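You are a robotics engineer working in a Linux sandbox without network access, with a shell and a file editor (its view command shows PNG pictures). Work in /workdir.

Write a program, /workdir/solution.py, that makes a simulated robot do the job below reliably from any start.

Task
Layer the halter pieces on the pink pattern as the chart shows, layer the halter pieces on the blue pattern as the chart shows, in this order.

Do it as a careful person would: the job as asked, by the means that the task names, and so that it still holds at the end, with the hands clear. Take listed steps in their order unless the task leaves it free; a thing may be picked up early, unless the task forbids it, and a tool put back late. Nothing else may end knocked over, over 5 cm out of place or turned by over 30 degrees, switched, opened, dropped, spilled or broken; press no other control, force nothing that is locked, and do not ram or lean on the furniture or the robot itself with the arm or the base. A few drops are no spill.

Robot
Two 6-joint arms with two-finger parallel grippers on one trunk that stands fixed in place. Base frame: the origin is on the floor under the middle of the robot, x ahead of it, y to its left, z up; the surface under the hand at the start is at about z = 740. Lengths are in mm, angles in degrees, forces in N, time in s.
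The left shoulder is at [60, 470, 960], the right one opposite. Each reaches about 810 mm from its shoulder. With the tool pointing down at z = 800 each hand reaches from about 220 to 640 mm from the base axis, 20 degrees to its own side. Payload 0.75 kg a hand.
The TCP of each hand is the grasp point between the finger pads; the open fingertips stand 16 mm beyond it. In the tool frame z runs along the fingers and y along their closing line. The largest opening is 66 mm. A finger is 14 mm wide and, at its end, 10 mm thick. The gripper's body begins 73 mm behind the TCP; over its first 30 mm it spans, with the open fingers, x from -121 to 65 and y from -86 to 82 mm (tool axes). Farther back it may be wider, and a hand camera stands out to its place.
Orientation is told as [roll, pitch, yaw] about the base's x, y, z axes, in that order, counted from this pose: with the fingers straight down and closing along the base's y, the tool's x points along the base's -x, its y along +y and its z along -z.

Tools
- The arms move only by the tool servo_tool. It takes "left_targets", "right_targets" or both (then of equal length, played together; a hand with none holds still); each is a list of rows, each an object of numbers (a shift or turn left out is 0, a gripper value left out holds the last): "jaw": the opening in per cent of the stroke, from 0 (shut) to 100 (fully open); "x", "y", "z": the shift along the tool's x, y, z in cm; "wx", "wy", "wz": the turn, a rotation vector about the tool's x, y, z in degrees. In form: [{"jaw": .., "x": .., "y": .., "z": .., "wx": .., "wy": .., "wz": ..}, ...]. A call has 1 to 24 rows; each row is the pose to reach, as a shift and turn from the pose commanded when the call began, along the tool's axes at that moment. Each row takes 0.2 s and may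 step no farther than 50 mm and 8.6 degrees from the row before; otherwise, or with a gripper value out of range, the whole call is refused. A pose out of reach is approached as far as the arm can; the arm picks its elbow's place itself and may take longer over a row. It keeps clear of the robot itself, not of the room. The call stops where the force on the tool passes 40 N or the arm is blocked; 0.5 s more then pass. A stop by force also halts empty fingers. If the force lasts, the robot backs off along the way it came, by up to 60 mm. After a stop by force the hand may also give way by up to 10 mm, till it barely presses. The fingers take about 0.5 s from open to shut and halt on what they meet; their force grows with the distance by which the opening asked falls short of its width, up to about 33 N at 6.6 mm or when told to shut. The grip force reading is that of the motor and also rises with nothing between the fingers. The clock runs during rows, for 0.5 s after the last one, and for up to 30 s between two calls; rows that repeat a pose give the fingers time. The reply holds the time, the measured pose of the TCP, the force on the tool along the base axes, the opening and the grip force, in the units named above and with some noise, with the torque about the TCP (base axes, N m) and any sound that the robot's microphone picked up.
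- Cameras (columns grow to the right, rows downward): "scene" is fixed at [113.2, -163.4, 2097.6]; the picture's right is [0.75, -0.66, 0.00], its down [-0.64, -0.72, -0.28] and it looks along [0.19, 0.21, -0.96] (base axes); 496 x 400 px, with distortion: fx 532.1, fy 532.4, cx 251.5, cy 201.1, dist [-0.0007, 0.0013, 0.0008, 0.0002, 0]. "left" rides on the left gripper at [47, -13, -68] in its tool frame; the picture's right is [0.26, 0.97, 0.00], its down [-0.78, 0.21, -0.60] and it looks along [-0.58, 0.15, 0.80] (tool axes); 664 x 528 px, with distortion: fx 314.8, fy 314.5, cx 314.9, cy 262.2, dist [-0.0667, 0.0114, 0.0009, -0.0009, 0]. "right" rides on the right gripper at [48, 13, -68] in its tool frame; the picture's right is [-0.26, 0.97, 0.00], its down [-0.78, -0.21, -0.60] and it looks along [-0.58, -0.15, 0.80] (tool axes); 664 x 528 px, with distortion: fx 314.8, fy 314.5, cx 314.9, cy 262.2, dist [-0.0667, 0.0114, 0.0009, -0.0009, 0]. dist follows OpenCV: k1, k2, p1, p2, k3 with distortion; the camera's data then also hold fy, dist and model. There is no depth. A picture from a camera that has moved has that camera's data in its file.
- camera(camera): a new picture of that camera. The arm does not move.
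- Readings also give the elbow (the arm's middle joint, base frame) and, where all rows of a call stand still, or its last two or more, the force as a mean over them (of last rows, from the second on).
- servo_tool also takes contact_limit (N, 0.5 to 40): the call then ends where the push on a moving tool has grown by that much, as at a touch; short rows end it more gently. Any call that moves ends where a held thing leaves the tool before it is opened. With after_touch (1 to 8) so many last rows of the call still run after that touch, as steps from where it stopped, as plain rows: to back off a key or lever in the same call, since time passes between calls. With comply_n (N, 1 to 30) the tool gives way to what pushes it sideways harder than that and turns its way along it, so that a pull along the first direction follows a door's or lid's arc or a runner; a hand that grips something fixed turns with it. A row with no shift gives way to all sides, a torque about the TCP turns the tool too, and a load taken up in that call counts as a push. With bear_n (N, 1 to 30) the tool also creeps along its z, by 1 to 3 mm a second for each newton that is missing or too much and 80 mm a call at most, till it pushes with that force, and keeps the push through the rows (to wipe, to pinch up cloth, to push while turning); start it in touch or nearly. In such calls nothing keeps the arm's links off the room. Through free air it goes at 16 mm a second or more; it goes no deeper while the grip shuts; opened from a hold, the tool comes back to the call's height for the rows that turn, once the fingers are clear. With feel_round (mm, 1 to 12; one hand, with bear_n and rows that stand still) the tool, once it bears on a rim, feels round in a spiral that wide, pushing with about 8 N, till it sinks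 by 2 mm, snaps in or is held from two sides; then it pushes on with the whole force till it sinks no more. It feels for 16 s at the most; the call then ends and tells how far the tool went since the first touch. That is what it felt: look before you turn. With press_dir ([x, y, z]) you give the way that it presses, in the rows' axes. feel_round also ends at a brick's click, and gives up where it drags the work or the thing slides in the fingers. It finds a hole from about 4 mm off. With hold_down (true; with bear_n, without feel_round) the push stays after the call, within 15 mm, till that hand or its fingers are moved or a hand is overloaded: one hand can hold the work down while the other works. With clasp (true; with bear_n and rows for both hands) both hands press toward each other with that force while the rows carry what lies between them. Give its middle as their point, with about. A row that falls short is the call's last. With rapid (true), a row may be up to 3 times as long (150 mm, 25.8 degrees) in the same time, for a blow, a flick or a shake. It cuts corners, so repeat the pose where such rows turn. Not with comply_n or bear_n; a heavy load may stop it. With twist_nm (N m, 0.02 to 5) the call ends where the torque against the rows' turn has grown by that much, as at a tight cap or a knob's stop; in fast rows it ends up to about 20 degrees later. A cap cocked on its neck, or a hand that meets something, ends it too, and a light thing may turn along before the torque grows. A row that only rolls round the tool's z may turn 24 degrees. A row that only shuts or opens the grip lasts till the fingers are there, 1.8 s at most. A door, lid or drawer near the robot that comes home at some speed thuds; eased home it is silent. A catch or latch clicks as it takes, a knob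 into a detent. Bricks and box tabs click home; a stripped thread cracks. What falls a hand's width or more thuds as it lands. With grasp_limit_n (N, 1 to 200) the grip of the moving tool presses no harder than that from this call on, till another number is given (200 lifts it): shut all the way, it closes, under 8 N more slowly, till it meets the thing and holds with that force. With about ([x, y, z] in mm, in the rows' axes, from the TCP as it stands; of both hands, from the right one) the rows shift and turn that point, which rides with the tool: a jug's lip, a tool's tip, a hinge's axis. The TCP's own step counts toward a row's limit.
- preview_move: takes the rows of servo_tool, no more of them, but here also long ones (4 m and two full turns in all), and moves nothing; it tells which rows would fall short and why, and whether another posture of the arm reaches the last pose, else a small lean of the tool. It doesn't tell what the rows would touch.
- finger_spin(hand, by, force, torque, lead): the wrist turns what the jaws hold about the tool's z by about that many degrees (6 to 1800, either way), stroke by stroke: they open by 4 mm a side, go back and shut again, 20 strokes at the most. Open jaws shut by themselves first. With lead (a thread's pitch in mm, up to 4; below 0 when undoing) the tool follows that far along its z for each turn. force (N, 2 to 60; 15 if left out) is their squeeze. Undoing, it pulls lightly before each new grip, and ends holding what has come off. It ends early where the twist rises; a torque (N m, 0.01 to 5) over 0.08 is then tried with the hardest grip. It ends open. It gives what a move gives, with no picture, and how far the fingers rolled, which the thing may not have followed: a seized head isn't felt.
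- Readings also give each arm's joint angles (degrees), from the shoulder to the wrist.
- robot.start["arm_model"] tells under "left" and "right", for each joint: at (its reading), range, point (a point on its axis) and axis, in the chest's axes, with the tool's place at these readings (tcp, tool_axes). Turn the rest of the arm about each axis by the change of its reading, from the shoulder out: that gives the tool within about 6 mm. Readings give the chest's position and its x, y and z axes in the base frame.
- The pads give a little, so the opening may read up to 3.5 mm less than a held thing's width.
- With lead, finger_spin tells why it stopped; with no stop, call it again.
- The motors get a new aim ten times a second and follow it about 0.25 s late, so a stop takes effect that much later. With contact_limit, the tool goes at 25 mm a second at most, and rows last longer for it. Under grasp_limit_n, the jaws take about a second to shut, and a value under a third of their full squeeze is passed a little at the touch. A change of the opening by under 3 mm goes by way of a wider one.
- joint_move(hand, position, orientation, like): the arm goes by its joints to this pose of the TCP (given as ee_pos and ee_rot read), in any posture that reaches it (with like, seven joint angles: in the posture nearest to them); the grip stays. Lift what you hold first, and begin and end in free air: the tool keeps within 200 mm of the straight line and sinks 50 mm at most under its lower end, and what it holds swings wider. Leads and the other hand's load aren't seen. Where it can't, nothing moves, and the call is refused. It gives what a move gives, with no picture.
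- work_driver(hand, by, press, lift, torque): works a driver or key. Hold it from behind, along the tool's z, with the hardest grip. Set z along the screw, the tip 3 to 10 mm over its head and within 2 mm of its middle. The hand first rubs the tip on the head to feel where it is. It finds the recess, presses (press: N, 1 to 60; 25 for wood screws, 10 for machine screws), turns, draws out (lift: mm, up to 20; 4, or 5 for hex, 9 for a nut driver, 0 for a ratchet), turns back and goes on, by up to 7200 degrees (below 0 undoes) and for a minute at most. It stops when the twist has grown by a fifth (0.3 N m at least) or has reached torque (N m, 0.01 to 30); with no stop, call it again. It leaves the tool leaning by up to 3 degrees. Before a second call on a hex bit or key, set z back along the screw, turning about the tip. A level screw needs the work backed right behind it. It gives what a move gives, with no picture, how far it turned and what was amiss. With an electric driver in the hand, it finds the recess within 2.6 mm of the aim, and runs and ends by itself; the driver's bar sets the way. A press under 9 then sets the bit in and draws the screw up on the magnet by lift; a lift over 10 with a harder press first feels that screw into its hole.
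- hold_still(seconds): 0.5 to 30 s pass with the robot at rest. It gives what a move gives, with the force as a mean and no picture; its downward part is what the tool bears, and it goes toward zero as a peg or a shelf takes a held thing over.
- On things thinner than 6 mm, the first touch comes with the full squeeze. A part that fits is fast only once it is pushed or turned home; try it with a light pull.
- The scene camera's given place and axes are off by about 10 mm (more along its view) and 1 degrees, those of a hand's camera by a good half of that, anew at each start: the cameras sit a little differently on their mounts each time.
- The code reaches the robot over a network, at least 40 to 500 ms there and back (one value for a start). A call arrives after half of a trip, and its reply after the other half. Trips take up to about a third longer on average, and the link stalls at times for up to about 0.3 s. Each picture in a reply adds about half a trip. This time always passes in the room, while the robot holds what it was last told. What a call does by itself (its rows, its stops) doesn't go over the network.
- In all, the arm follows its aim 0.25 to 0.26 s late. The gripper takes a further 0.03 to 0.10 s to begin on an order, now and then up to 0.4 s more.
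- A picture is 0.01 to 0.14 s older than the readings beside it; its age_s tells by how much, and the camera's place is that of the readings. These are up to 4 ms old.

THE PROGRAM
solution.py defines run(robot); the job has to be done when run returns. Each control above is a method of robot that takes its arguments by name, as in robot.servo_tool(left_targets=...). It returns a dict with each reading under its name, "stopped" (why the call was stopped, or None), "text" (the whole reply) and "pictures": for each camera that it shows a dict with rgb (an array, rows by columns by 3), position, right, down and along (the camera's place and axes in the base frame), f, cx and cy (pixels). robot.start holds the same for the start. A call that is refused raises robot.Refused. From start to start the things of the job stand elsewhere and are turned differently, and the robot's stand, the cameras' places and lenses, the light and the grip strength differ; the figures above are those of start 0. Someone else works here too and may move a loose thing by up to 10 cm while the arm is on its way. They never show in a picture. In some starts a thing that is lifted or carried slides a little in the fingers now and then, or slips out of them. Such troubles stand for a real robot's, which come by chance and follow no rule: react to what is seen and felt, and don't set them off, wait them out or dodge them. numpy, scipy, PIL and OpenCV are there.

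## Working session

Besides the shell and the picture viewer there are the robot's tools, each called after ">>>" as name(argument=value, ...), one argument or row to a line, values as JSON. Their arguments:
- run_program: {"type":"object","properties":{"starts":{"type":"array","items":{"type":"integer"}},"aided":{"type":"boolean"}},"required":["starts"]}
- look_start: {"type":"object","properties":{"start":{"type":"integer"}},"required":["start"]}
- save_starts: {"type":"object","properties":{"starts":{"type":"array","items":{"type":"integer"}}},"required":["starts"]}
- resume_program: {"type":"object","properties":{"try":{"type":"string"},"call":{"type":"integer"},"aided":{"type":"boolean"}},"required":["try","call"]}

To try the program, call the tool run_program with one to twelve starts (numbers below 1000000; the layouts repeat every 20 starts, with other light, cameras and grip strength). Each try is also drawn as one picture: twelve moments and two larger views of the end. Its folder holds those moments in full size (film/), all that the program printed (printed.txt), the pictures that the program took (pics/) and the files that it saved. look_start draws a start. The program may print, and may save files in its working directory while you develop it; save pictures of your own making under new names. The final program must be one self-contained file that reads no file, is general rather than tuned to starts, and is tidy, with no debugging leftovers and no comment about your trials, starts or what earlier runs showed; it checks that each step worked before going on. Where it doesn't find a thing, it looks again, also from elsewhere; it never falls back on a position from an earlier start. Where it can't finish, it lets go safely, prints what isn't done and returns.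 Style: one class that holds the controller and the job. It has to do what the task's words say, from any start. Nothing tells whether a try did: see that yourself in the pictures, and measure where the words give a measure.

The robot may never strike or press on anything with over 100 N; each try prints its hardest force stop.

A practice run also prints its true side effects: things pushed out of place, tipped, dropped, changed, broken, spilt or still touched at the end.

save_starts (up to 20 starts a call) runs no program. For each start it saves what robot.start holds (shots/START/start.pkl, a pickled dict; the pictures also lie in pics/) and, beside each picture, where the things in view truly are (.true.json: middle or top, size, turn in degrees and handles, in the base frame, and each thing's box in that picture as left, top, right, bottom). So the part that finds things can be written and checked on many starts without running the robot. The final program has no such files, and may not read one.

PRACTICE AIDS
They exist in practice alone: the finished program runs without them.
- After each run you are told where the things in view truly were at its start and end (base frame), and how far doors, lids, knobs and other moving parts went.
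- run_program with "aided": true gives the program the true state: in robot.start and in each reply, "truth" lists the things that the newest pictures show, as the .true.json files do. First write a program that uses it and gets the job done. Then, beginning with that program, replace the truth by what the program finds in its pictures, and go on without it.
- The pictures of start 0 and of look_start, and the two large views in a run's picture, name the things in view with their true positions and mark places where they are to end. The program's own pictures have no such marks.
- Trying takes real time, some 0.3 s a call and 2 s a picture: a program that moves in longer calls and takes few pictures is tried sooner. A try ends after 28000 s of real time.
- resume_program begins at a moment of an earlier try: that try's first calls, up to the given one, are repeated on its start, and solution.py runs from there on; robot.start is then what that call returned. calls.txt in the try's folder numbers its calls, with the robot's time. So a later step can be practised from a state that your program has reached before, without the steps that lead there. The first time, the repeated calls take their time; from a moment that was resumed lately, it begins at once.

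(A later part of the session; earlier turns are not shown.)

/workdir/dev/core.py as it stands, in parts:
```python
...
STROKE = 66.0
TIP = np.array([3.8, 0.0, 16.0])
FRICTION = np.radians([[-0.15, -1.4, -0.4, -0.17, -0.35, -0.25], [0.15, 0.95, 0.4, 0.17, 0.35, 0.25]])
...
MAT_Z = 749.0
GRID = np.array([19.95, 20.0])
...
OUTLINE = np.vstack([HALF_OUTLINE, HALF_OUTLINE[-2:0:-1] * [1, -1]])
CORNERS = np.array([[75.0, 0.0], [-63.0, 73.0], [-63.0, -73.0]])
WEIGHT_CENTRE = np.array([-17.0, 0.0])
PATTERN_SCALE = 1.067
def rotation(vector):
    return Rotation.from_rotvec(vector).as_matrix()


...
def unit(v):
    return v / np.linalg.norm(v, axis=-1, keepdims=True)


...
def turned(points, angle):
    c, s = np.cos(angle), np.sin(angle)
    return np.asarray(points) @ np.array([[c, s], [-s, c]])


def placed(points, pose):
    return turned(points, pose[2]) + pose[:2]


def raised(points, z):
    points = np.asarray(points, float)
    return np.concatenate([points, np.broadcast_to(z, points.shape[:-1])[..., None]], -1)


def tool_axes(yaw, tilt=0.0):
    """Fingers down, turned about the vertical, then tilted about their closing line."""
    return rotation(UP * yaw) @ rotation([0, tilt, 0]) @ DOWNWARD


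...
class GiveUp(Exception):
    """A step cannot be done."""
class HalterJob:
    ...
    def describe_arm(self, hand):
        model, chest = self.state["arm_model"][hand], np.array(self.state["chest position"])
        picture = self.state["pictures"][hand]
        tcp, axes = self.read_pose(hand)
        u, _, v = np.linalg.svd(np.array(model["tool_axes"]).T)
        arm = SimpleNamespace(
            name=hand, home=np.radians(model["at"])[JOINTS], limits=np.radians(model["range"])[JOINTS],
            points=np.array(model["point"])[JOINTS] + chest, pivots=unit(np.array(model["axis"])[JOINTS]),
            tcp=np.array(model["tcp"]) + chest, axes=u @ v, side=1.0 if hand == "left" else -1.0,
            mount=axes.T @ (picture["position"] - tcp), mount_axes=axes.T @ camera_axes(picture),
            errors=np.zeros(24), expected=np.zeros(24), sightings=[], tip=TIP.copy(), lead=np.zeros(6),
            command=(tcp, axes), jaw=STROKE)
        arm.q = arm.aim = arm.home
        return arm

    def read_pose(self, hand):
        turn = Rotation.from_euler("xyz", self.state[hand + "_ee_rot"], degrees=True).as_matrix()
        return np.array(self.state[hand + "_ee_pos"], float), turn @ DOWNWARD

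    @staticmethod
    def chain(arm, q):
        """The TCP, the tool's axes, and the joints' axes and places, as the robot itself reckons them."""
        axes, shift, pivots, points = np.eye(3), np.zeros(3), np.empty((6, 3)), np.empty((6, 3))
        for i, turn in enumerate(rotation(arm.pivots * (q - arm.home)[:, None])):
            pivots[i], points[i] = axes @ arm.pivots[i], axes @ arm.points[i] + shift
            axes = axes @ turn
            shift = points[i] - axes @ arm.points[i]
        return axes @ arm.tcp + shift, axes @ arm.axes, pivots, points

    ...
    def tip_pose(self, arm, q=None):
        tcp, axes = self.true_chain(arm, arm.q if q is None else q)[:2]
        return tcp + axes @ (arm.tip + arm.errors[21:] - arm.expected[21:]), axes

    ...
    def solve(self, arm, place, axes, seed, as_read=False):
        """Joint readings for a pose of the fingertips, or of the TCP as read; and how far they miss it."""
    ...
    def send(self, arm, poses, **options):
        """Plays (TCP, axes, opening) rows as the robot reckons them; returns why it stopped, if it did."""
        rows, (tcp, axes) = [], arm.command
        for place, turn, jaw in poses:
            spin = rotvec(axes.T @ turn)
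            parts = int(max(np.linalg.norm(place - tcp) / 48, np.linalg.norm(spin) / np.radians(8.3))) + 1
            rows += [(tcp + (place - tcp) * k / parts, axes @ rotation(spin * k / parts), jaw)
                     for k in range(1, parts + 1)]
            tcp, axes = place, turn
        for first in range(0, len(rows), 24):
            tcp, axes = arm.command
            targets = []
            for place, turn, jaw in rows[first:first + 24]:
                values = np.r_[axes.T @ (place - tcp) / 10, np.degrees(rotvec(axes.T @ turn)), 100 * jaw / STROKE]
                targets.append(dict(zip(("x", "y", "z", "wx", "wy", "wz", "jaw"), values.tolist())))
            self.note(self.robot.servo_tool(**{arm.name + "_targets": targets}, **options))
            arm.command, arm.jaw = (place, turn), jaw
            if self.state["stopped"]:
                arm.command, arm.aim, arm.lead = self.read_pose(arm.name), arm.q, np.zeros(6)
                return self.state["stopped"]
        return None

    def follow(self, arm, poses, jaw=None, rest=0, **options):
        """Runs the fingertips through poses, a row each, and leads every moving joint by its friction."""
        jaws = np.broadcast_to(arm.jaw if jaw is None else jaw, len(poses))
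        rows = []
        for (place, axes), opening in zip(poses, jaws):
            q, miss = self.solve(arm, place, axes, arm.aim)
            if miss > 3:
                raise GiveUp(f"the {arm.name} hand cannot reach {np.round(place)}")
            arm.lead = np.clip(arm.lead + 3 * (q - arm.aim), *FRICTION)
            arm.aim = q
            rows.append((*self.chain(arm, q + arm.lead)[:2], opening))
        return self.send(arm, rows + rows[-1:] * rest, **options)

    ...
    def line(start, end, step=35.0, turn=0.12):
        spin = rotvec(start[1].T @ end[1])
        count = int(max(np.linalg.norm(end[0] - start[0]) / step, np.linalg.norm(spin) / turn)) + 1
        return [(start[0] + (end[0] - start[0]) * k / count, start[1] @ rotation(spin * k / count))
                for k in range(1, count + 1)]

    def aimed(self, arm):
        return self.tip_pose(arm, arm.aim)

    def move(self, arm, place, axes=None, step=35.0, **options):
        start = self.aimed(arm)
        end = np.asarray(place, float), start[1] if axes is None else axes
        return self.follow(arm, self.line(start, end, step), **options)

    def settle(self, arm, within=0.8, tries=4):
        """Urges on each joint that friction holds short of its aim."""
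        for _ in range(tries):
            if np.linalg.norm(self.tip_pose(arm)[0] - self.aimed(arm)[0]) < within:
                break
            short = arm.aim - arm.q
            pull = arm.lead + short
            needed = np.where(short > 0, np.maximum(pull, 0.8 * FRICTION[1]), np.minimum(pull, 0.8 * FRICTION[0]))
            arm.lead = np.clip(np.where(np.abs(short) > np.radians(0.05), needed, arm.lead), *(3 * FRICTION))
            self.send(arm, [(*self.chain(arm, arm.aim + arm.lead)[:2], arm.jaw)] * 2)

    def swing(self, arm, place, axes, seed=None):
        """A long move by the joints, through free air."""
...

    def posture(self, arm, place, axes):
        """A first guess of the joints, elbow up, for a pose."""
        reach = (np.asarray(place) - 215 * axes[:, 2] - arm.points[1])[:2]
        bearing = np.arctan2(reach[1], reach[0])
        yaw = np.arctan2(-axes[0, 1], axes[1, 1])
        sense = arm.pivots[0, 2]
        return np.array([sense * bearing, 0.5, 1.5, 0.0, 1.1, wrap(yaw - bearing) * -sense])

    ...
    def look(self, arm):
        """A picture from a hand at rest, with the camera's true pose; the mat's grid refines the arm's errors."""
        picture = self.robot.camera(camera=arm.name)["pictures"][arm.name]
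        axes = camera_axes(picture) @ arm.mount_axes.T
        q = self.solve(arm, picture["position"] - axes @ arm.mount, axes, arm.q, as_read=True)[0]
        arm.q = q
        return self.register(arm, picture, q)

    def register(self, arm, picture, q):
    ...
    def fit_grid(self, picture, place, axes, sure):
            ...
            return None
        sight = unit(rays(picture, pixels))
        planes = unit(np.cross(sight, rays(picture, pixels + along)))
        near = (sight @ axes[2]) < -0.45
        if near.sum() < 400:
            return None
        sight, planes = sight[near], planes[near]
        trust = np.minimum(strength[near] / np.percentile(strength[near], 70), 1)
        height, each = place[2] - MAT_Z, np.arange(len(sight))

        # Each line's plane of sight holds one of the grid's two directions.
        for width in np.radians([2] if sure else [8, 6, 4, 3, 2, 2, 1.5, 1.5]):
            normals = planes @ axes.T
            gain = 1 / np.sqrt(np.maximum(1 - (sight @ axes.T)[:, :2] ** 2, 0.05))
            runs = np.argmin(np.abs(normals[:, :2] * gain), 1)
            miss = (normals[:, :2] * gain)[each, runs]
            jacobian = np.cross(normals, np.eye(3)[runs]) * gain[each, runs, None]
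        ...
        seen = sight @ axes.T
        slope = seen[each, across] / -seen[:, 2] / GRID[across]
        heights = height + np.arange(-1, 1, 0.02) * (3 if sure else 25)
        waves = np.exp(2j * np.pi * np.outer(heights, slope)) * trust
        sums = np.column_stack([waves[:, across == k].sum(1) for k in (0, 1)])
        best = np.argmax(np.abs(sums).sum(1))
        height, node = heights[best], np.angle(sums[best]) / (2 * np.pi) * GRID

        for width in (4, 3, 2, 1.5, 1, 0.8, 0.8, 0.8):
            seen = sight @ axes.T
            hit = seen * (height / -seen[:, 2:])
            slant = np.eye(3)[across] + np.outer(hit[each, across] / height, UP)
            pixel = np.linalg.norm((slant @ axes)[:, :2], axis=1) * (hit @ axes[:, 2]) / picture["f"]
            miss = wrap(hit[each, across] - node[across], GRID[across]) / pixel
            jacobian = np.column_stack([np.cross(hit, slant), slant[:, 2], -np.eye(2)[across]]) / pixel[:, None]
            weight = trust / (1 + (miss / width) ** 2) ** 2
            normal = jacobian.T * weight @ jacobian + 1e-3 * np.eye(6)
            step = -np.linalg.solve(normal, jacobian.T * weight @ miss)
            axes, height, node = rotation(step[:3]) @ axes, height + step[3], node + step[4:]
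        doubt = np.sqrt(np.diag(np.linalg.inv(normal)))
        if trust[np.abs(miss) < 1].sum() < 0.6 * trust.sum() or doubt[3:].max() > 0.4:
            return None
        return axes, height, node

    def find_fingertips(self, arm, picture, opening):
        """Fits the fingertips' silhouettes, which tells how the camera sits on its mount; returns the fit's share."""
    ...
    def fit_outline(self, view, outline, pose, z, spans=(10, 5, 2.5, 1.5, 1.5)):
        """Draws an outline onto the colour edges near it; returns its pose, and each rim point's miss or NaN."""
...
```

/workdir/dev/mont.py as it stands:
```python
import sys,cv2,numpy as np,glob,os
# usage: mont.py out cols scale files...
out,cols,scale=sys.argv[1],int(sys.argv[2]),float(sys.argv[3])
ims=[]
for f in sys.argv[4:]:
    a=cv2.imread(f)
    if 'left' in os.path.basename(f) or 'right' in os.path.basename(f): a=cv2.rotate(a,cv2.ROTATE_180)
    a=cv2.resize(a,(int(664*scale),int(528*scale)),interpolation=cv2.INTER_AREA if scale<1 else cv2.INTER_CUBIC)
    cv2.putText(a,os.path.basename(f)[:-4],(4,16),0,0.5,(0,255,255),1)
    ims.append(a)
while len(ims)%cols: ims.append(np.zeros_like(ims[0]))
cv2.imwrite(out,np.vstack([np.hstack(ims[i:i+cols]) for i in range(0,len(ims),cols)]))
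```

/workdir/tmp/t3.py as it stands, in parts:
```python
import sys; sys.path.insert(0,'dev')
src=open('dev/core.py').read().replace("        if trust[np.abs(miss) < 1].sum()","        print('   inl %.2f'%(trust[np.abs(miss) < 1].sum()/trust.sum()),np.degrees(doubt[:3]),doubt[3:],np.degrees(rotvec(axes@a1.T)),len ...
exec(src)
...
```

```bash
cd /workdir; python3 - <<'EOF'
s=open('dev/core.py').read()
a=s.index("        height, each = place[2] - MAT_Z"); b=s.index("        for width in (4, 3, 2, 1.5, 1, 0.8")
s=s[:a]+'''        each = np.arange(len(sight))

        # Each line's plane of sight holds one of the grid's two directions.
        askew = np.abs((planes @ axes.T)[:, :2]) / np.sqrt(np.maximum(1 - (sight @ axes.T)[:, :2] ** 2, 0.05))
        across = 1 - askew.argmin(1)
        trust = trust * (askew.min(1) < (0.15 if sure else 0.25))

        # Under the right turn and height the lines fall evenly spaced; their phase gives the node.
        span, few = np.radians([0] if sure else np.arange(-7.5, 8, 1.25)), np.nonzero(trust)[0][::1 if sure else 5]
        heights = place[2] - MAT_Z + np.arange(-6, 7) * (0.5 if sure else 2.0)
        members, best = np.eye(2, dtype=np.float32)[across[few]] * trust[few, None].astype(np.float32), -1
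        for turn in rotation(np.stack(np.meshgrid(span, span, span), -1).reshape(-1, 3)) @ axes:
            seen = sight[few] @ turn.T
            slope = seen[np.arange(len(few)), across[few]] / -seen[:, 2] / GRID[across[few]]
            phase = np.outer(2 * np.pi * heights, slope).astype(np.float32)
            sums = np.cos(phase) @ members + 1j * (np.sin(phase) @ members)
            score = np.abs(sums).sum(1)
            if score.max() > best:
                best, axes, height = score.max(), turn, heights[score.argmax()]
                node = np.angle(sums[score.argmax()]) / (2 * np.pi) * GRID

'''+s[b:]
s=s.replace("doubt[3:].max() > 0.4","doubt[3:].max() > 0.7")
open('dev/core.py','w').write(s)
EOF
python3 tmp/t.py
```

```text
0 l 0.96 [ 2.61 -1.75 10.9 ] True [-0.   -0.12 -0.04  0.37 -1.21 -0.57] pat [ 2.02 -0.96] -0.12 52 52 1.80 True
0 r 0.97 [ 0.32 -6.17  3.61] True [ 0.33  0.05 -0.   -2.92  1.26 -1.02] pat [-1.19 -1.99] -0.08 90 90 1.74 True
1 l 0.92 [-5.03  0.92  4.  ] True [-0.19 -0.02 -0.03  1.58  1.34  1.25] pat [-2.26 -3.07] 0.05 120 118 1.65 True
1 r 0.97 [ 1.29 -1.77  1.11] True [-0.18  0.01 -0.03  1.33  1.37  1.1 ] pat [-2.58  2.05] 0.02 65 65 1.86 True
2 l 0.90 [-1.1  -0.52  2.99] True [-0.03  0.    0.    0.92 -0.32 -1.12] pat [ 0.77 -2.08] -0.03 80 80 1.76 True
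2 r 0.84 [ 1.95 -1.56 -4.49] True [ 0.15 -0.03  0.01 -2.03 -1.29  1.57] pat [ 3.37 -6.33] 0.04 69 69 1.53 True
3 l 1.00 [ 7.54 -4.39 -3.9 ] True [ 0.03  0.02 -0.06  0.81  0.49 -2.64] pat [-2.47 -5.  ] 0.04 94 94 1.74 True
3 r 0.93 [-4.08  4.71 -1.57] True [ 0.   -0.01 -0.08  0.93  0.69 -2.36] pat [0.64 1.5 ] 0.00 120 120 1.60 True
4 l 0.98 [10.05 -1.47 -7.41] True [-0.23 -0.05 -0.05  3.05 -0.18 -1.16] pat [ 0.58 -4.29] -0.03 120 120 1.59 True
4 r 0.90 [ 7.47  6.6  -6.24] True [ 0.34 -0.02 -0.06 -2.19 -0.85 -3.24] pat [3.11 0.35] -0.14 93 93 1.39 True
5 l 0.72 [-3.68  3.06  8.7 ] True [-0.19 -0.11 -0.03  1.98 -1.7  -0.27] pat [3.37 1.3 ] -0.01 120 120 1.62 True
5 r 0.90 [ 1.41 -1.71 -2.07] True [ 0.16  0.05  0.05 -0.93 -0.86 -1.56] pat [ 1.62 -1.37] -0.07 101 101 1.61 True
6 l 0.96 [ 1.31 -4.45 -0.18] True [-0.29 -0.09 -0.05  2.36  0.36  1.87] pat [-2.12 -1.09] -0.06 80 80 1.41 True
6 r 0.72 [-2.16  3.58  5.04] True [-0.03 -0.05 -0.04  0.6  -0.19 -0.79] pat [ 2.86 -0.22] -0.07 120 120 1.52 True
7 l 1.00 [-7.71 -0.9  -0.22] True [-0.05 -0.03 -0.05  2.    0.16 -2.47] pat [-0.13 -3.22] -0.20 35 35 1.52 True
7 r 0.72 [ 1.41  0.67 -3.31] True [-0.   -0.01  0.01  0.64 -2.09 -1.85] pat [ 3.7  -2.86] 0.01 71 71 1.46 True
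8 l 0.65 [-2.84  1.08  2.2 ] True [ 0.17 -0.02 -0.02 -0.86 -0.61 -2.14] pat [ 1.17 -0.62] -0.09 75 75 1.76 True
8 r 1.00 [ 0.83 -5.08 -5.8 ] True [-0.38 -0.19  0.01  2.68 -2.35  2.99] pat [ 4.9  -4.18] 0.00 120 120 1.73 True
9 l 0.99 [-2.76 -0.08  4.61] True [ 0.27  0.02 -0.03 -1.93  0.49 -2.08] pat [-1.06 -2.09] -0.03 71 71 1.64 True
9 r 0.79 [ 6.59 -0.05 -5.91] True [-0.09 -0.03 -0.06  1.53  0.35 -1.04] pat [0.48 1.82] -0.01 120 120 1.41 True
10 l 0.92 [ 2.65  2.14 -4.12] True [-0.43 -0.15 -0.04  3.4  -0.14  2.61] pat [-1.82 -2.93] 0.11 98 98 1.91 True
10 r 0.98 [-2.68 -3.41  0.9 ] True [-0.14 -0.02 -0.1   2.15  1.22 -1.27] pat [-2.73  5.48] 0.05 71 71 1.64 True
11 l 0.85 [ 7.01  1.1  -9.5 ] True [-0.34 -0.09  0.02  2.87 -1.34  2.46] pat [1.85 0.7 ] -0.09 91 91 1.73 True
11 r 0.66 [ 0.92 -5.33 -3.31] True [ 0.42  0.09 -0.1  -2.92  2.35 -3.38] pat [-4.05  3.5 ] -0.00 77 77 1.23 True
12 l 1.00 [ 2.3   1.37 -0.7 ] True [-0.39  0.02 -0.08  3.81  2.25  1.16] pat [-3.18 -4.99] -0.14 55 55 1.44 True
12 r 0.99 [-1.01  0.57 -0.35] True [-0.1   0.01 -0.03  1.25  0.97 -0.51] pat [-1.8   3.02] -0.00 79 79 1.65 True
13 l 0.58 [-4.17  2.63  0.02] True [ 0.24 -0.11 -0.01 -2.51 -1.87  0.44] pat [6.42 8.46] -0.03 72 72 1.60 True
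13 r 0.85 [-8.95 -0.83  1.99] True [ 0.51  0.07 -0.04 -3.21  0.58 -4.67] pat [-1.51  1.93] 0.01 53 53 1.46 True
14 l 1.00 [-1.79 -1.16 -3.97] True [ 0.07 -0.11 -0.02 -1.18 -1.73  1.11] pat [3.5  3.15] -0.03 120 120 1.73 True
14 r 0.68 [-12.57   1.55   9.07] True [-0.08 -0.04  0.    1.01 -0.72 -0.62] pat [1.39 0.64] -0.06 98 98 1.88 True
15 l 1.00 [ 0.62 -5.34 -2.49] True [-0.29 -0.08 -0.03  1.94  0.43  2.41] pat [-2.58 -2.23] 0.02 87 87 1.73 True
15 r 0.97 [  2.29   1.74 -12.65] True [ 0.22  0.11 -0.01 -0.34  0.81 -5.22] pat [-0.81  5.27] -0.03 120 120 1.54 True
16 l 0.71 [-7.95 -1.86 14.2 ] True [-0.19 -0.01 -0.1   1.12  2.29  1.79] pat [-3.54 -3.46] -0.10 37 37 1.99 True
16 r 0.93 [ 9.78 -1.19 -3.68] True [ 0.23 -0.03 -0.07 -1.64  0.33 -1.52] pat [ 0.45 -0.37] 0.02 58 58 1.99 True
17 l 0.92 [-3.09  3.24 -4.03] True [ 0.02 -0.02 -0.01 -0.37 -0.06  0.33] pat [ 0.17 -0.09] -0.08 44 44 1.84 True
17 r 0.89 [-3.05  2.49  0.52] True [-0.38 -0.17 -0.08  5.29 -1.73 -3.11] pat [2.84 3.66] 0.02 37 37 2.06 True
18 l 0.96 [ 1.88 -0.16  3.86] True [-0.06 -0.   -0.06  1.12  1.45 -1.16] pat [-2.5  -5.76] -0.04 76 76 2.00 True
18 r 1.00 [ 1.58 -2.13 -5.25] True [ 0.54  0.03 -0.03 -4.38  0.08 -2.71] pat [-0.1  -2.41] 0.06 56 56 1.74 True
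19 l 0.99 [-0.35 -2.02  2.88] True [ 0.17  0.02 -0.04 -2.3   1.77  1.63] pat [-4.43 -0.15] -0.24 21 21 1.94 True
19 r 0.87 [-2.7   2.21 -5.55] True [-0.04  0.05  0.    0.13  1.34  0.89] pat [-3.02  1.42] 0.10 58 58 1.90 True
000 0.9021739130434783 [-1.1  -0.52  2.99] tip z 1068.631991999718
004 0.9456521739130435 [-1.17 -0.51  3.04] tip z 886.5355922523069
007 0.9782608695652174 [-1.07 -0.51  2.95] tip z 782.4336164195473
010 0.9891304347826086 [-0.54 -0.69  1.67] tip z 749.6589423224544
028 0.9782608695652174 [-0.72 -0.62  2.06] tip z 828.0387815385661
```

```bash
cd /workdir/dev; cat > xlib.py <<'EOF'

import pickle, time
np.set_printoptions(precision=1, suppress=True, linewidth=170)
D = np.radians
class X(HalterJob):
    def show(s, arm, tag):
        p, R = s.tip_pose(arm); a = s.aimed(arm)[0]; h = arm.name; l = s.state
        print(f"{tag:10s} t={l['time_s']:.1f} {h[0]} tip {p} miss {p-a} F {l[h+'_wrist_force']} open {l[h+'_opening']} {l[h+'_grasp_force']} {l['stopped'] or ''}", flush=True)
    def snap(s, cam, name, names=()):
        r = s.robot.camera(camera=cam); cv2.imwrite(f'x_{s.__dict__.setdefault("n",0):02d}_{name}_{cam}.png', r['pictures'][cam]['rgb'][:, :, ::-1]); s.n += 1
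        for x in r.get('truth') or []:
            if any(n in x['name'] for n in names) and 'corners' in x: print('   T', name, x['name'], x['centre'], x['corners'], x['top_z'])
        return r
    def T(s, name, k=0):
        return [x for x in s.robot.start['truth'] if name in x['name']][k]
    def calib(s, arm, centre):
        x, y = centre; sd = arm.side
        s.swing(arm, [x, y, 900], tool_axes(0)); s.settle(arm, 3); s.show(arm, 'cal')
        pic = s.robot.camera(camera=arm.name)['pictures'][arm.name]
        print('tips', s.find_fingertips(arm, pic, STROKE), arm.expected[21:])
        s.register(arm, pic, arm.q)
        for p, R in (([x, y, 830], tool_axes(-sd*D(70))), ([x+40, y-sd*70, 850], tool_axes(-sd*D(20), D(-15)))):
            s.move(arm, p, R, rest=2); before = s.tip_pose(arm)[0]; v = s.look(arm); print('cal', v.on_grid, s.tip_pose(arm)[0]-before)
    def pinch(s, arm, pose, k, yaw, inset, w, tilt=0.0, press=4, z=751, name='', obs=None):
        c = placed(CORNERS[k], pose); u = unit(c - placed(WEIGHT_CENTRE, pose)); R = tool_axes(yaw, tilt)
        s.move(arm, raised(c - u*inset, z+70), R, jaw=STROKE, rest=2)
        v = s.look(arm); pose, miss = s.fit_outline(v, OUTLINE, pose, z); print('piece', pose[:2], np.degrees(pose[2]), np.isfinite(miss).sum(), (np.abs(miss)<1).sum())
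        c = placed(CORNERS[k], pose); u = unit(c - placed(WEIGHT_CENTRE, pose)); g = c - u*inset
        s.move(arm, raised(g, z+6), R, jaw=w, step=15, rest=1); s.show(arm, 'above'); s.settle(arm); s.show(arm, 'settled')
        s.move(arm, raised(g, z-press), R, step=4, rest=1); s.show(arm, 'pressed')
        s.snap(arm.name, name+'pressed')
        s.follow(arm, [s.aimed(arm)]*5, jaw=[w*.75, w*.5, w*.25, 0, 0], rest=2); s.show(arm, 'pinched')
        s.snap(arm.name, name+'pinched', [name])
        return pose, g, u, R
    def path(s, arm, pts, R, step=15, **kw):
        poses = []; cur = s.aimed(arm)
        for p in pts: poses += s.line(cur, (np.array(p, float), R), step); cur = poses[-1]
        return s.follow(arm, poses, **kw)
EOF
cat > e3.py <<'EOF'
def run(robot):
    s = X(robot); L, Rr = s.arms['left'], s.arms['right']
    pk = np.array(s.T('pink')['centre'][:2])
    s.calib(L, pk + [60, 60])
    s.calib(Rr, pk + [60, -400])
    s.move(Rr, [pk[0]+10, pk[1]-260, 830], tool_axes(D(85), D(-62)), rest=1); s.show(Rr, 'obs')
    s.move(L, [pk[0]+10, pk[1], 900], tool_axes(0, D(8)), rest=2); v = s.look(L)
    pat, miss = s.fit_outline(v, OUTLINE*PATTERN_SCALE, [*pk, 0], 753, spans=(20,10,5,2.5,1.5,1.5)); print('pattern', pat, np.degrees(pat[2]), (np.abs(miss)<1).sum()); off = pat[:2]-pk
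    top = 753
    for name, k, ang in (('gold', 0, np.pi), ('mesh', 0, 0.0), ('lining', 0, 0.0)):
        print('=====', name)
        c = np.array(s.T(name, k)['centre'][:2]) + off; pose = np.r_[c - turned(WEIGHT_CENTRE, ang), ang]
        s.move(L, raised(placed(CORNERS[0], pose), 900), tool_axes(D(-90)))
        w, tail = 20, 6
        pose, g, u, R = s.pinch(L, pose, 0, D(-90), tail + w/2, w, name=name)
        s.path(L, [raised(g - u*15, 790), raised(g - u*100, 880), raised(g - u*110, 915)], R, rest=1); s.show(L, 'hung')
        u2 = turned([1, 0], pat[2]); end = placed([75 - tail - w, 0], pat); far = placed([-75, 0], pat)
        s.path(L, [raised(far + u2*0, 915)], R, step=25, rest=3); s.show(L, 'over')
        s.snap('right', name+'hang', [name]); s.snap('left', name+'hang')
        s.path(L, [raised(far, top+128), raised(far + u2*60, top+85)], R, step=8, rest=1); s.show(L, 'half')
        s.snap('right', name+'half', [name])
        s.path(L, [raised(end - u2*15, top+25), raised(end, top+6)], R, step=8, rest=1); s.settle(L); s.show(L, 'down')
        s.snap('right', name+'down', [name]); s.snap('left', name+'down')
        s.follow(L, [s.aimed(L)]*4, jaw=[6, 12, 20, 30], rest=1); s.show(L, 'opened')
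        s.snap('left', name+'opened')
        s.path(L, [raised(end, top+50), raised(pat[:2] + [10, 0], 900)], tool_axes(D(-90)), step=25, jaw=STROKE, rest=1)
        s.snap('right', name+'done', [name]); s.snap('left', name+'done')
        top += 2
EOF
cat core.py xlib.py e3.py > ../solution.py
```

```text
(no output)
```

>>> run_program(
  starts=[2],
  aided=true,
)

```text
start 2: the program ran to its end; ended at 143 s after 106 calls; force stops 0; side effects: none; picture: runs/005_start2/film.png
truly, at the start (base frame, mm): gold piece middle [329.0, 466.0, 750.0]; gold piece middle [505.0, 120.0, 750.0]; mesh piece middle [471.0, 293.0, 750.0]; mesh piece middle [295.0, -226.0, 750.0]; lining piece middle [295.0, 120.0, 750.0]; lining piece middle [471.0, -53.0, 750.0]; triangle cup middle [476.0, 466.0, 763.0]; triangle cup middle [476.0, -226.0, 763.0]; pink pattern middle [312.0, 293.0, 751.0], turned -90.0 degrees; blue pattern middle [312.0, -53.0, 751.0], turned -90.0 degrees; green work board middle [400.0, 120.0, 744.0], turned -90.0 degrees; chart middle [729.0, -34.0, 873.0], turned -85.0 degrees
truly, at the end (base frame, mm): gold piece middle [329.0, 466.0, 750.0]; gold piece middle [505.0, 120.0, 750.0]; mesh piece middle [471.0, 293.0, 750.0]; mesh piece middle [295.0, -226.0, 750.0]; lining piece middle [295.0, 120.0, 750.0]; lining piece middle [471.0, -53.0, 750.0]; triangle cup middle [476.0, 466.0, 763.0]; triangle cup middle [476.0, -226.0, 763.0]; pink pattern middle [312.0, 293.0, 751.0], turned -90.0 degrees; blue pattern middle [312.0, -53.0, 751.0], turned -90.0 degrees; green work board middle [400.0, 120.0, 744.0], turned -90.0 degrees; chart middle [729.0, -34.0, 873.0], turned -85.0 degrees
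0], [245.0, -293.0, 750.0]] 750.0
===== lining
piece [312.3 116.8] 0.18592240317041206 53 52
above      t=111.8 l tip [370.8 118.7 767.6] miss [-0.5  1.7 10.6] F [2.0, -4.1, 5.4] open 20.3 0.1 
settled    t=115.8 l tip [372.3 117.  763.8] miss [1.  0.  6.8] F [2.5, -1.5, 1.3] open 20.3 0.1 
pressed    t=117.2 l tip [371.8 119.9 757.1] miss [ 0.5  2.8 10.1] F [-6.6, 6.6, 3.7] open 20.3 0.0 
pinched    t=119.4 l tip [373.2 119.4 756.7] miss [1.9 2.4 9.7] F [-7.4, 7.7, 3.0] open 0.0 25.6 
   T liningpinched lining piece [295.0, 120.0, 750.0] [[275.0, 53.0, 750.0], [387.0, 120.0, 750.0], [249.0, 193.0, 750.0], [245.0, 53.0, 750.0]] 750.0
   T liningpinched lining piece [471.0, -53.0, 750.0] [[451.0, -120.0, 750.0], [563.0, -53.0, 750.0], [425.0, 20.0, 750.0], [421.0, -120.0, 750.0]] 750.0
hung       t=123.6 l tip [261.1 118.4 924.8] miss [-0.2  1.7  9.8] F [-0.9, 1.2, -10.2] open 0.0 25.5 
over       t=126.4 l tip [238.  289.7 931.4] miss [ 0.6 -0.4 16.4] F [7.9, -8.6, 0.5] open 0.0 26.2 
   T lininghang lining piece [295.0, 120.0, 750.0] [[275.0, 53.0, 750.0], [387.0, 120.0, 750.0], [249.0, 193.0, 750.0], [245.0, 53.0, 750.0]] 750.0
   T lininghang lining piece [471.0, -53.0, 750.0] [[451.0, -120.0, 750.0], [563.0, -53.0, 750.0], [425.0, 20.0, 750.0], [421.0, -120.0, 750.0]] 750.0
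half       t=130.4 l tip [298.  292.5 854.5] miss [ 0.6  2.4 12.5] F [-9.9, 6.3, 1.1] open 0.0 25.4 
   T lininghalf lining piece [295.0, 120.0, 750.0] [[275.0, 53.0, 750.0], [387.0, 120.0, 750.0], [249.0, 193.0, 750.0], [245.0, 53.0, 750.0]] 750.0
   T lininghalf lining piece [471.0, -53.0, 750.0] [[451.0, -120.0, 750.0], [563.0, -53.0, 750.0], [425.0, 20.0, 750.0], [421.0, -120.0, 750.0]] 750.0
down       t=138.1 l tip [357.2 293.4 763.7] miss [-4.2  3.3  0.7] F [-3.4, 0.8, 3.4] open 0.0 25.4 
   T liningdown lining piece [295.0, 120.0, 750.0] [[275.0, 53.0, 750.0], [387.0, 120.0, 750.0], [249.0, 193.0, 750.0], [245.0, 53.0, 750.0]] 750.0
   T liningdown lining piece [471.0, -53.0, 750.0] [[451.0, -120.0, 750.0], [563.0, -53.0, 750.0], [425.0, 20.0, 750.0], [421.0, -120.0, 750.0]] 750.0
opened     t=140.6 l tip [355.2 295.8 764. ] miss [-6.2  5.7  1. ] F [5.9, -4.1, -9.0] open 30.2 0.0 
   T liningdone lining piece [295.0, 120.0, 750.0] [[275.0, 53.0, 750.0], [387.0, 120.0, 750.0], [249.0, 193.0, 750.0], [245.0, 53.0, 750.0]] 750.0
   T liningdone lining piece [471.0, -53.0, 750.0] [[451.0, -120.0, 750.0], [563.0, -53.0, 750.0], [425.0, 20.0, 750.0], [421.0, -120.0, 750.0]] 750.0
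```

```bash
cd /workdir; d=$(ls -d runs/* | tail -1); echo $d; cut -c1-200 $d/printed.txt | grep -v "295.0, -226\|505.0, 120\|471.0, -53" | head -40; python3 dev/mont.py tmp/a.png 5 0.6 $d/x_*.png
```

```text
runs/005_start2
cal        t=1.5 l tip [372.3 351.8 901.1] miss [ 0.3 -1.2  1.1] F [2.2, -1.2, 6.5] open 65.9 0.0 
tips 0.8695652173913043 [-1.1 -0.5  2.8]
cal True [-0.4  0.1 -0.4]
cal True [ 0.7  0.5 -0.4]
cal        t=13.4 r tip [ 370.8 -108.4  899.3] miss [-1.2 -1.4 -0.7] F [12.3, 13.8, -0.3] open 66.0 0.0 
tips 0.8586956521739131 [ 2.  -1.6 -4.4]
cal True [-0.8  0.3 -0.4]
cal True [-0.7 -0.2 -0.2]
obs        t=26.3 r tip [318.8  29.8 816.7] miss [ -3.2  -3.2 -13.3] F [-6.3, -6.5, 6.8] open 66.0 0.0 
pattern [312.4 290.1  -0. ] -0.0187933144646752 74
===== gold
piece [312.3 463.6] 180.02735320611393 106 101
above      t=35.6 l tip [250.  464.1 766.1] miss [-3.3  0.5  9.1] F [4.2, -0.6, 7.5] open 20.7 0.1 
settled    t=39.4 l tip [248.8 463.7 765.4] miss [-4.5  0.1  8.4] F [1.4, 2.1, 7.9] open 20.7 0.0 
pressed    t=40.8 l tip [252.4 464.1 761.7] miss [-0.9  0.5 14.7] F [-0.6, -0.6, 7.9] open 20.7 0.0 
pinched    t=43.7 l tip [253.  464.4 761.5] miss [-0.4  0.8 14.5] F [-0.3, 0.4, 4.1] open 0.0 26.0 
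   T goldpinched gold piece [329.0, 466.0, 750.0] [[375.0, 393.0, 750.0], [379.0, 533.0, 750.0], [349.0, 533.0, 750.0], [237.0, 466.0, 750.0]] 750.0
hung       t=47.9 l tip [361.7 463.5 932. ] miss [-1.6 -0.1 17. ] F [-1.2, -0.5, -10.7] open 0.0 26.1 
over       t=50.9 l tip [236.4 291.  928.8] miss [-1.   0.9 13.8] F [-5.7, 9.2, -4.1] open 0.0 26.1 
   T goldhang gold piece [329.0, 466.0, 750.0] [[375.0, 393.0, 750.0], [379.0, 533.0, 750.0], [349.0, 533.0, 750.0], [237.0, 466.0, 750.0]] 750.0
half       t=55.1 l tip [297.1 291.4 851. ] miss [-0.3  1.2 13. ] F [-9.9, 6.8, 1.1] open 0.0 26.1 
   T goldhalf gold piece [329.0, 466.0, 750.0] [[375.0, 393.0, 750.0], [379.0, 533.0, 750.0], [349.0, 533.0, 750.0], [237.0, 466.0, 750.0]] 750.0
down       t=62.8 l tip [357.3 294.2 760.3] miss [-4.1  4.1  1.3] F [4.4, -2.2, 3.9] open 0.0 25.7 
   T golddown gold piece [329.0, 466.0, 750.0] [[375.0, 393.0, 750.0], [379.0, 533.0, 750.0], [349.0, 533.0, 750.0], [237.0, 466.0, 750.0]] 750.0
opened     t=65.0 l tip [356.4 295.5 761.4] miss [-5.   5.4  2.4] F [4.3, -3.8, -8.4] open 30.1 0.0 
   T golddone gold piece [329.0, 466.0, 750.0] [[375.0, 393.0, 750.0], [379.0, 533.0, 750.0], [349.0, 533.0, 750.0], [237.0, 466.0, 750.0]] 750.0
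===== mesh
piece [489.  290.6] 0.0432903089472323 68 65
above      t=73.3 l tip [546.9 290.6 768.6] miss [-1.1  0.  11.6] F [4.6, -2.4, 5.2] open 19.8 0.1 
settled    t=77.2 l tip [546.6 290.4 762.5] miss [-1.4 -0.2  5.5] F [-5.5, 3.0, 1.2] open 19.8 0.0 
pressed    t=78.6 l tip [545.7 291.5 757.4] miss [-2.2  0.9 10.4] F [-2.1, 0.7, 4.2] open 19.8 0.0 
pinched    t=81.8 l tip [545.5 291.4 756.3] miss [-2.4  0.8  9.3] F [-8.1, 2.7, 3.9] open 0.1 25.1 
   T meshpinched mesh piece [471.0, 293.0, 750.0] [[451.0, 226.0, 750.0], [563.0, 293.0, 750.0], [425.0, 366.0, 750.0], [421.0, 226.0, 750.0]] 750.0
hung       t=86.0 l tip [436.6 289.4 928.6] miss [-1.3 -1.1 13.6] F [-1.4, 2.1, -9.9] open 0.1 25.6 
over       t=89.1 l tip [237.5 288.6 932.7] miss [ 0.1 -1.6 17.7] F [9.1, -9.4, 0.6] open 0.1 26.0 
   T meshhang mesh piece [471.0, 293.0, 750.0] [[451.0, 226.0, 750.0], [563.0, 293.0, 750.0], [425.0, 366.0, 750.0], [421.0, 226.0, 750.0]] 750.0
half       t=93.3 l tip [297.3 292.  853. ] miss [-0.1  1.9 13. ] F [-10.9, 6.4, 1.5] open 0.1 25.6 
   T meshhalf mesh piece [471.0, 293.0, 750.0] [[451.0, 226.0, 750.0], [563.0, 293.0, 750.0], [425.0, 366.0, 750.0], [421.0, 226.0, 750.0]] 750.0
down       t=101.1 l tip [358.1 293.5 762.3] miss [-3.3  3.4  1.3] F [-10.0, 5.9, 2.6] open 0.1 25.5 
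   T meshdown mesh piece [471.0, 293.0, 750.0] [[451.0, 226.0, 750.0], [563.0, 293.0, 750.0], [425.0, 366.0, 750.0], [421.0, 226.0, 750.0]] 750.0
```

```bash
cd /workdir/dev; python3 - <<'EOF'
s=open('core.py').read()
s=s.replace("tip=TIP.copy(), lead=np.zeros(6),","tip=TIP.copy(),\n            band=FRICTION.copy(), slide=np.full(6, 0.5),")
s=s.replace("arm.command, arm.aim, arm.lead = self.read_pose(arm.name), arm.q, np.zeros(6)","arm.command, arm.aim, arm.slide = self.read_pose(arm.name), arm.q, np.full(6, 0.5)")
a=s.index("    def follow("); b=s.index("    @staticmethod\n    def line(")
s=s[:a]+'''    def led(self, arm):
        """The pose to command: each joint's aim is led by its friction, toward the way it last moved."""
        return self.chain(arm, arm.aim + arm.band[0] + arm.slide * (arm.band[1] - arm.band[0]))[:2]

    @staticmethod
    def learn_friction(arm):
        short = arm.aim - arm.q
        share = np.where(arm.slide == 1, [[0.4], [1]], np.where(arm.slide == 0, [[1], [0.4]], 0.4))
        band = np.clip(arm.band + share * short, -0.07, 0.07)
        width = np.clip(band[1] - band[0], 0.4 * np.ptp(FRICTION, axis=0), 3 * np.ptp(FRICTION, axis=0))
        held = band[0] + arm.slide * (band[1] - band[0])
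        arm.band = np.array([held - arm.slide * width, held + (1 - arm.slide) * width])

    def follow(self, arm, poses, jaw=None, rest=1, touching=False, **options):
        """Runs the fingertips through poses, a row each."""
        jaws = np.broadcast_to(arm.jaw if jaw is None else jaw, len(poses))
        rows = []
        for (place, axes), opening in zip(poses, jaws):
            q, miss = self.solve(arm, place, axes, arm.aim)
            if miss > 3:
                raise GiveUp(f"the {arm.name} hand cannot reach {np.round(place)}")
            arm.slide = np.clip(arm.slide + 3 * (q - arm.aim) / (arm.band[1] - arm.band[0]), 0, 1)
            arm.aim = q
            rows.append((*self.led(arm), opening))
        stopped = self.send(arm, rows + rows[-1:] * rest, **options)
        if rest and not touching and not stopped:
            self.learn_friction(arm)
        return stopped

'''+s[b:]
a=s.index("            short = arm.aim - arm.q\n            pull"); b=s.index("    def posture(")
s=s[:a]+'''            short = arm.aim - arm.q
            arm.slide = np.where(np.abs(short) > np.radians(0.07), short > 0, arm.slide).astype(float)
            self.send(arm, [(*self.led(arm), arm.jaw)] * 2)
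            self.learn_friction(arm)

'''+s[b:]
open('core.py','w').write(s)
s=open('xlib.py').read()
s=s.replace("s.swing(arm, [x, y, 900], tool_axes(0)); s.settle(arm, 3);","s.move(arm, [x, y, 900], tool_axes(0), rest=2);")
s=s.replace("R, step=4, rest=1); s.show(arm, 'pressed')","R, step=4, rest=1, touching=True); s.show(arm, 'pressed')").replace("rest=2); s.show(arm, 'pinched')","rest=2, touching=True); s.show(arm, 'pinched')")
s=s.replace("""{l['stopped'] or ''}", flush""","""{l['stopped'] or ''}", np.round(np.degrees(arm.band[:,:3]).T.ravel(),2).tolist(), flush""")
s=s.replace("""if any(n in x['name'] for n in names) and 'corners' in x:""","""if any(n in x['name'] for n in names) and 'corners' in x and not any(y['centre']==x['centre'] for y in s.robot.start['truth']):""")
open('xlib.py','w').write(s)
EOF
cat > show.sh <<'EOF'
cd /workdir; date; d=$(ls -d runs/* | tail -1); echo $d; cut -c1-${3:-190} $d/printed.txt | head -${2:-45}; python3 dev/mont.py tmp/a.png ${1:-4} ${4:-0.7} $d/x_*.png
EOF
cat core.py xlib.py e3.py > ../solution.py
```

```text
(no output)
```

>>> run_program(
  starts=[2],
  aided=true,
)

```text
start 2: the program ran to its end; ended at 144 s after 105 calls; force stops 0; side effects: none; picture: runs/006_start2/film.png
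truly, at the start (base frame, mm): gold piece middle [329.0, 466.0, 750.0]; gold piece middle [505.0, 120.0, 750.0]; mesh piece middle [471.0, 293.0, 750.0]; mesh piece middle [295.0, -226.0, 750.0]; lining piece middle [295.0, 120.0, 750.0]; lining piece middle [471.0, -53.0, 750.0]; triangle cup middle [476.0, 466.0, 763.0]; triangle cup middle [476.0, -226.0, 763.0]; pink pattern middle [312.0, 293.0, 751.0], turned -90.0 degrees; blue pattern middle [312.0, -53.0, 751.0], turned -90.0 degrees; green work board middle [400.0, 120.0, 744.0], turned -90.0 degrees; chart middle [729.0, -34.0, 873.0], turned -85.0 degrees
truly, at the end (base frame, mm): gold piece middle [325.0, 466.0, 750.0]; gold piece middle [505.0, 120.0, 750.0]; mesh piece middle [471.0, 293.0, 750.0]; mesh piece middle [295.0, -226.0, 750.0]; lining piece middle [298.0, 120.0, 750.0]; lining piece middle [471.0, -53.0, 750.0]; triangle cup middle [476.0, 466.0, 763.0]; triangle cup middle [476.0, -226.0, 763.0]; pink pattern middle [312.0, 293.0, 751.0], turned -90.0 degrees; blue pattern middle [312.0, -53.0, 751.0], turned -90.0 degrees; green work board middle [400.0, 120.0, 744.0], turned -90.0 degrees; chart middle [729.0, -34.0, 873.0], turned -85.0 degrees
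360.0, 750.0]] 750.0
opened     t=102.3 l tip [361.6 289.1 761. ] miss [ 0.2 -1.4 -0. ] F [11.2, -6.7, -8.3] open 30.0 0.0  [-0.26, 0.02, -2.09, -0.48, -0.79, -0.01]
   T meshdone mesh piece [471.0, 294.0, 750.0] [[426.0, 220.0, 750.0], [563.0, 294.0, 750.0], [452.0, 360.0, 750.0], [422.0, 360.0, 750.0]] 750.0
===== lining
piece [312.3 117.2] 0.10832485934417246 56 56
above      t=110.7 l tip [372.9 114.4 760.8] miss [ 1.6 -2.9  3.7] F [-1.6, 0.6, 8.7] open 20.1 0.1  [-0.27, -0.06, -1.25, 0.3, -1.44, -0.25]
settled    t=114.8 l tip [370.7 118.  757.5] miss [-0.6  0.7  0.5] F [0.0, -0.3, 12.3] open 20.1 0.0  [-0.28, -0.09, -1.02, 0.86, -1.42, -0.19]
pressed    t=116.2 l tip [372.6 115.7 751. ] miss [ 1.3 -1.6  4. ] F [0.5, 0.7, 16.3] open 20.1 0.3  [-0.28, -0.09, -1.02, 0.86, -1.42, -0.19]
pinched    t=123.2 l tip [372.1 115.5 750.8] miss [ 0.8 -1.8  3.8] F [-2.9, 3.3, 18.7] open 0.0 25.7  [-0.28, -0.09, -1.02, 0.86, -1.42, -0.19]
   T liningpinched lining piece [300.0, 119.0, 750.0] [[254.0, 47.0, 750.0], [373.0, 102.0, 750.0], [372.0, 137.0, 750.0], [254.0, 192.0, 750.0]] 750.0
hung       t=124.7 l tip [359.9 122.5 760.5] miss [0. 0. 0.] F [-8.6, 8.0, 4.6] open 0.0 25.4 stopped in row 4 (left hand): the held thing left the tool; the commanded pose is now the measured one [-0.28, -0.09, -1.02, 0.86, -1.42, -0.19]
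over       t=128.2 l tip [242.8 289.4 914.6] miss [ 5.4 -1.1 -0.4] F [8.9, -10.7, -2.4] open 0.0 25.2  [0.09, 0.21, -1.55, 0.65, -1.25, 0.22]
   T lininghang lining piece [298.0, 120.0, 750.0] [[254.0, 47.0, 750.0], [389.0, 122.0, 750.0], [278.0, 187.0, 750.0], [248.0, 186.0, 750.0]] 750.0
half       t=132.1 l tip [300.  287.7 841.6] miss [ 2.6 -2.7 -0.4] F [-10.3, 6.1, 1.5] open 0.0 26.0  [0.03, 0.18, -1.71, 0.27, -0.84, 0.38]
   T lininghalf lining piece [298.0, 120.0, 750.0] [[254.0, 47.0, 750.0], [389.0, 122.0, 750.0], [278.0, 187.0, 750.0], [248.0, 186.0, 750.0]] 750.0
down       t=139.9 l tip [359.1 291.9 763. ] miss [-2.3  1.4  0. ] F [-10.3, 8.5, 1.5] open 0.0 26.2  [-0.11, 0.14, -1.99, -0.04, -0.46, 0.42]
   T liningdown lining piece [298.0, 120.0, 750.0] [[254.0, 47.0, 750.0], [389.0, 122.0, 750.0], [278.0, 187.0, 750.0], [248.0, 186.0, 750.0]] 750.0
opened     t=141.8 l tip [361.7 290.2 762.9] miss [ 0.3 -0.3 -0.1] F [-10.5, 7.2, 4.0] open 29.8 0.0  [-0.14, 0.06, -2.04, -0.17, -0.23, 0.51]
   T liningdone lining piece [298.0, 120.0, 750.0] [[254.0, 47.0, 750.0], [389.0, 122.0, 750.0], [278.0, 187.0, 750.0], [248.0, 186.0, 750.0]] 750.0
```

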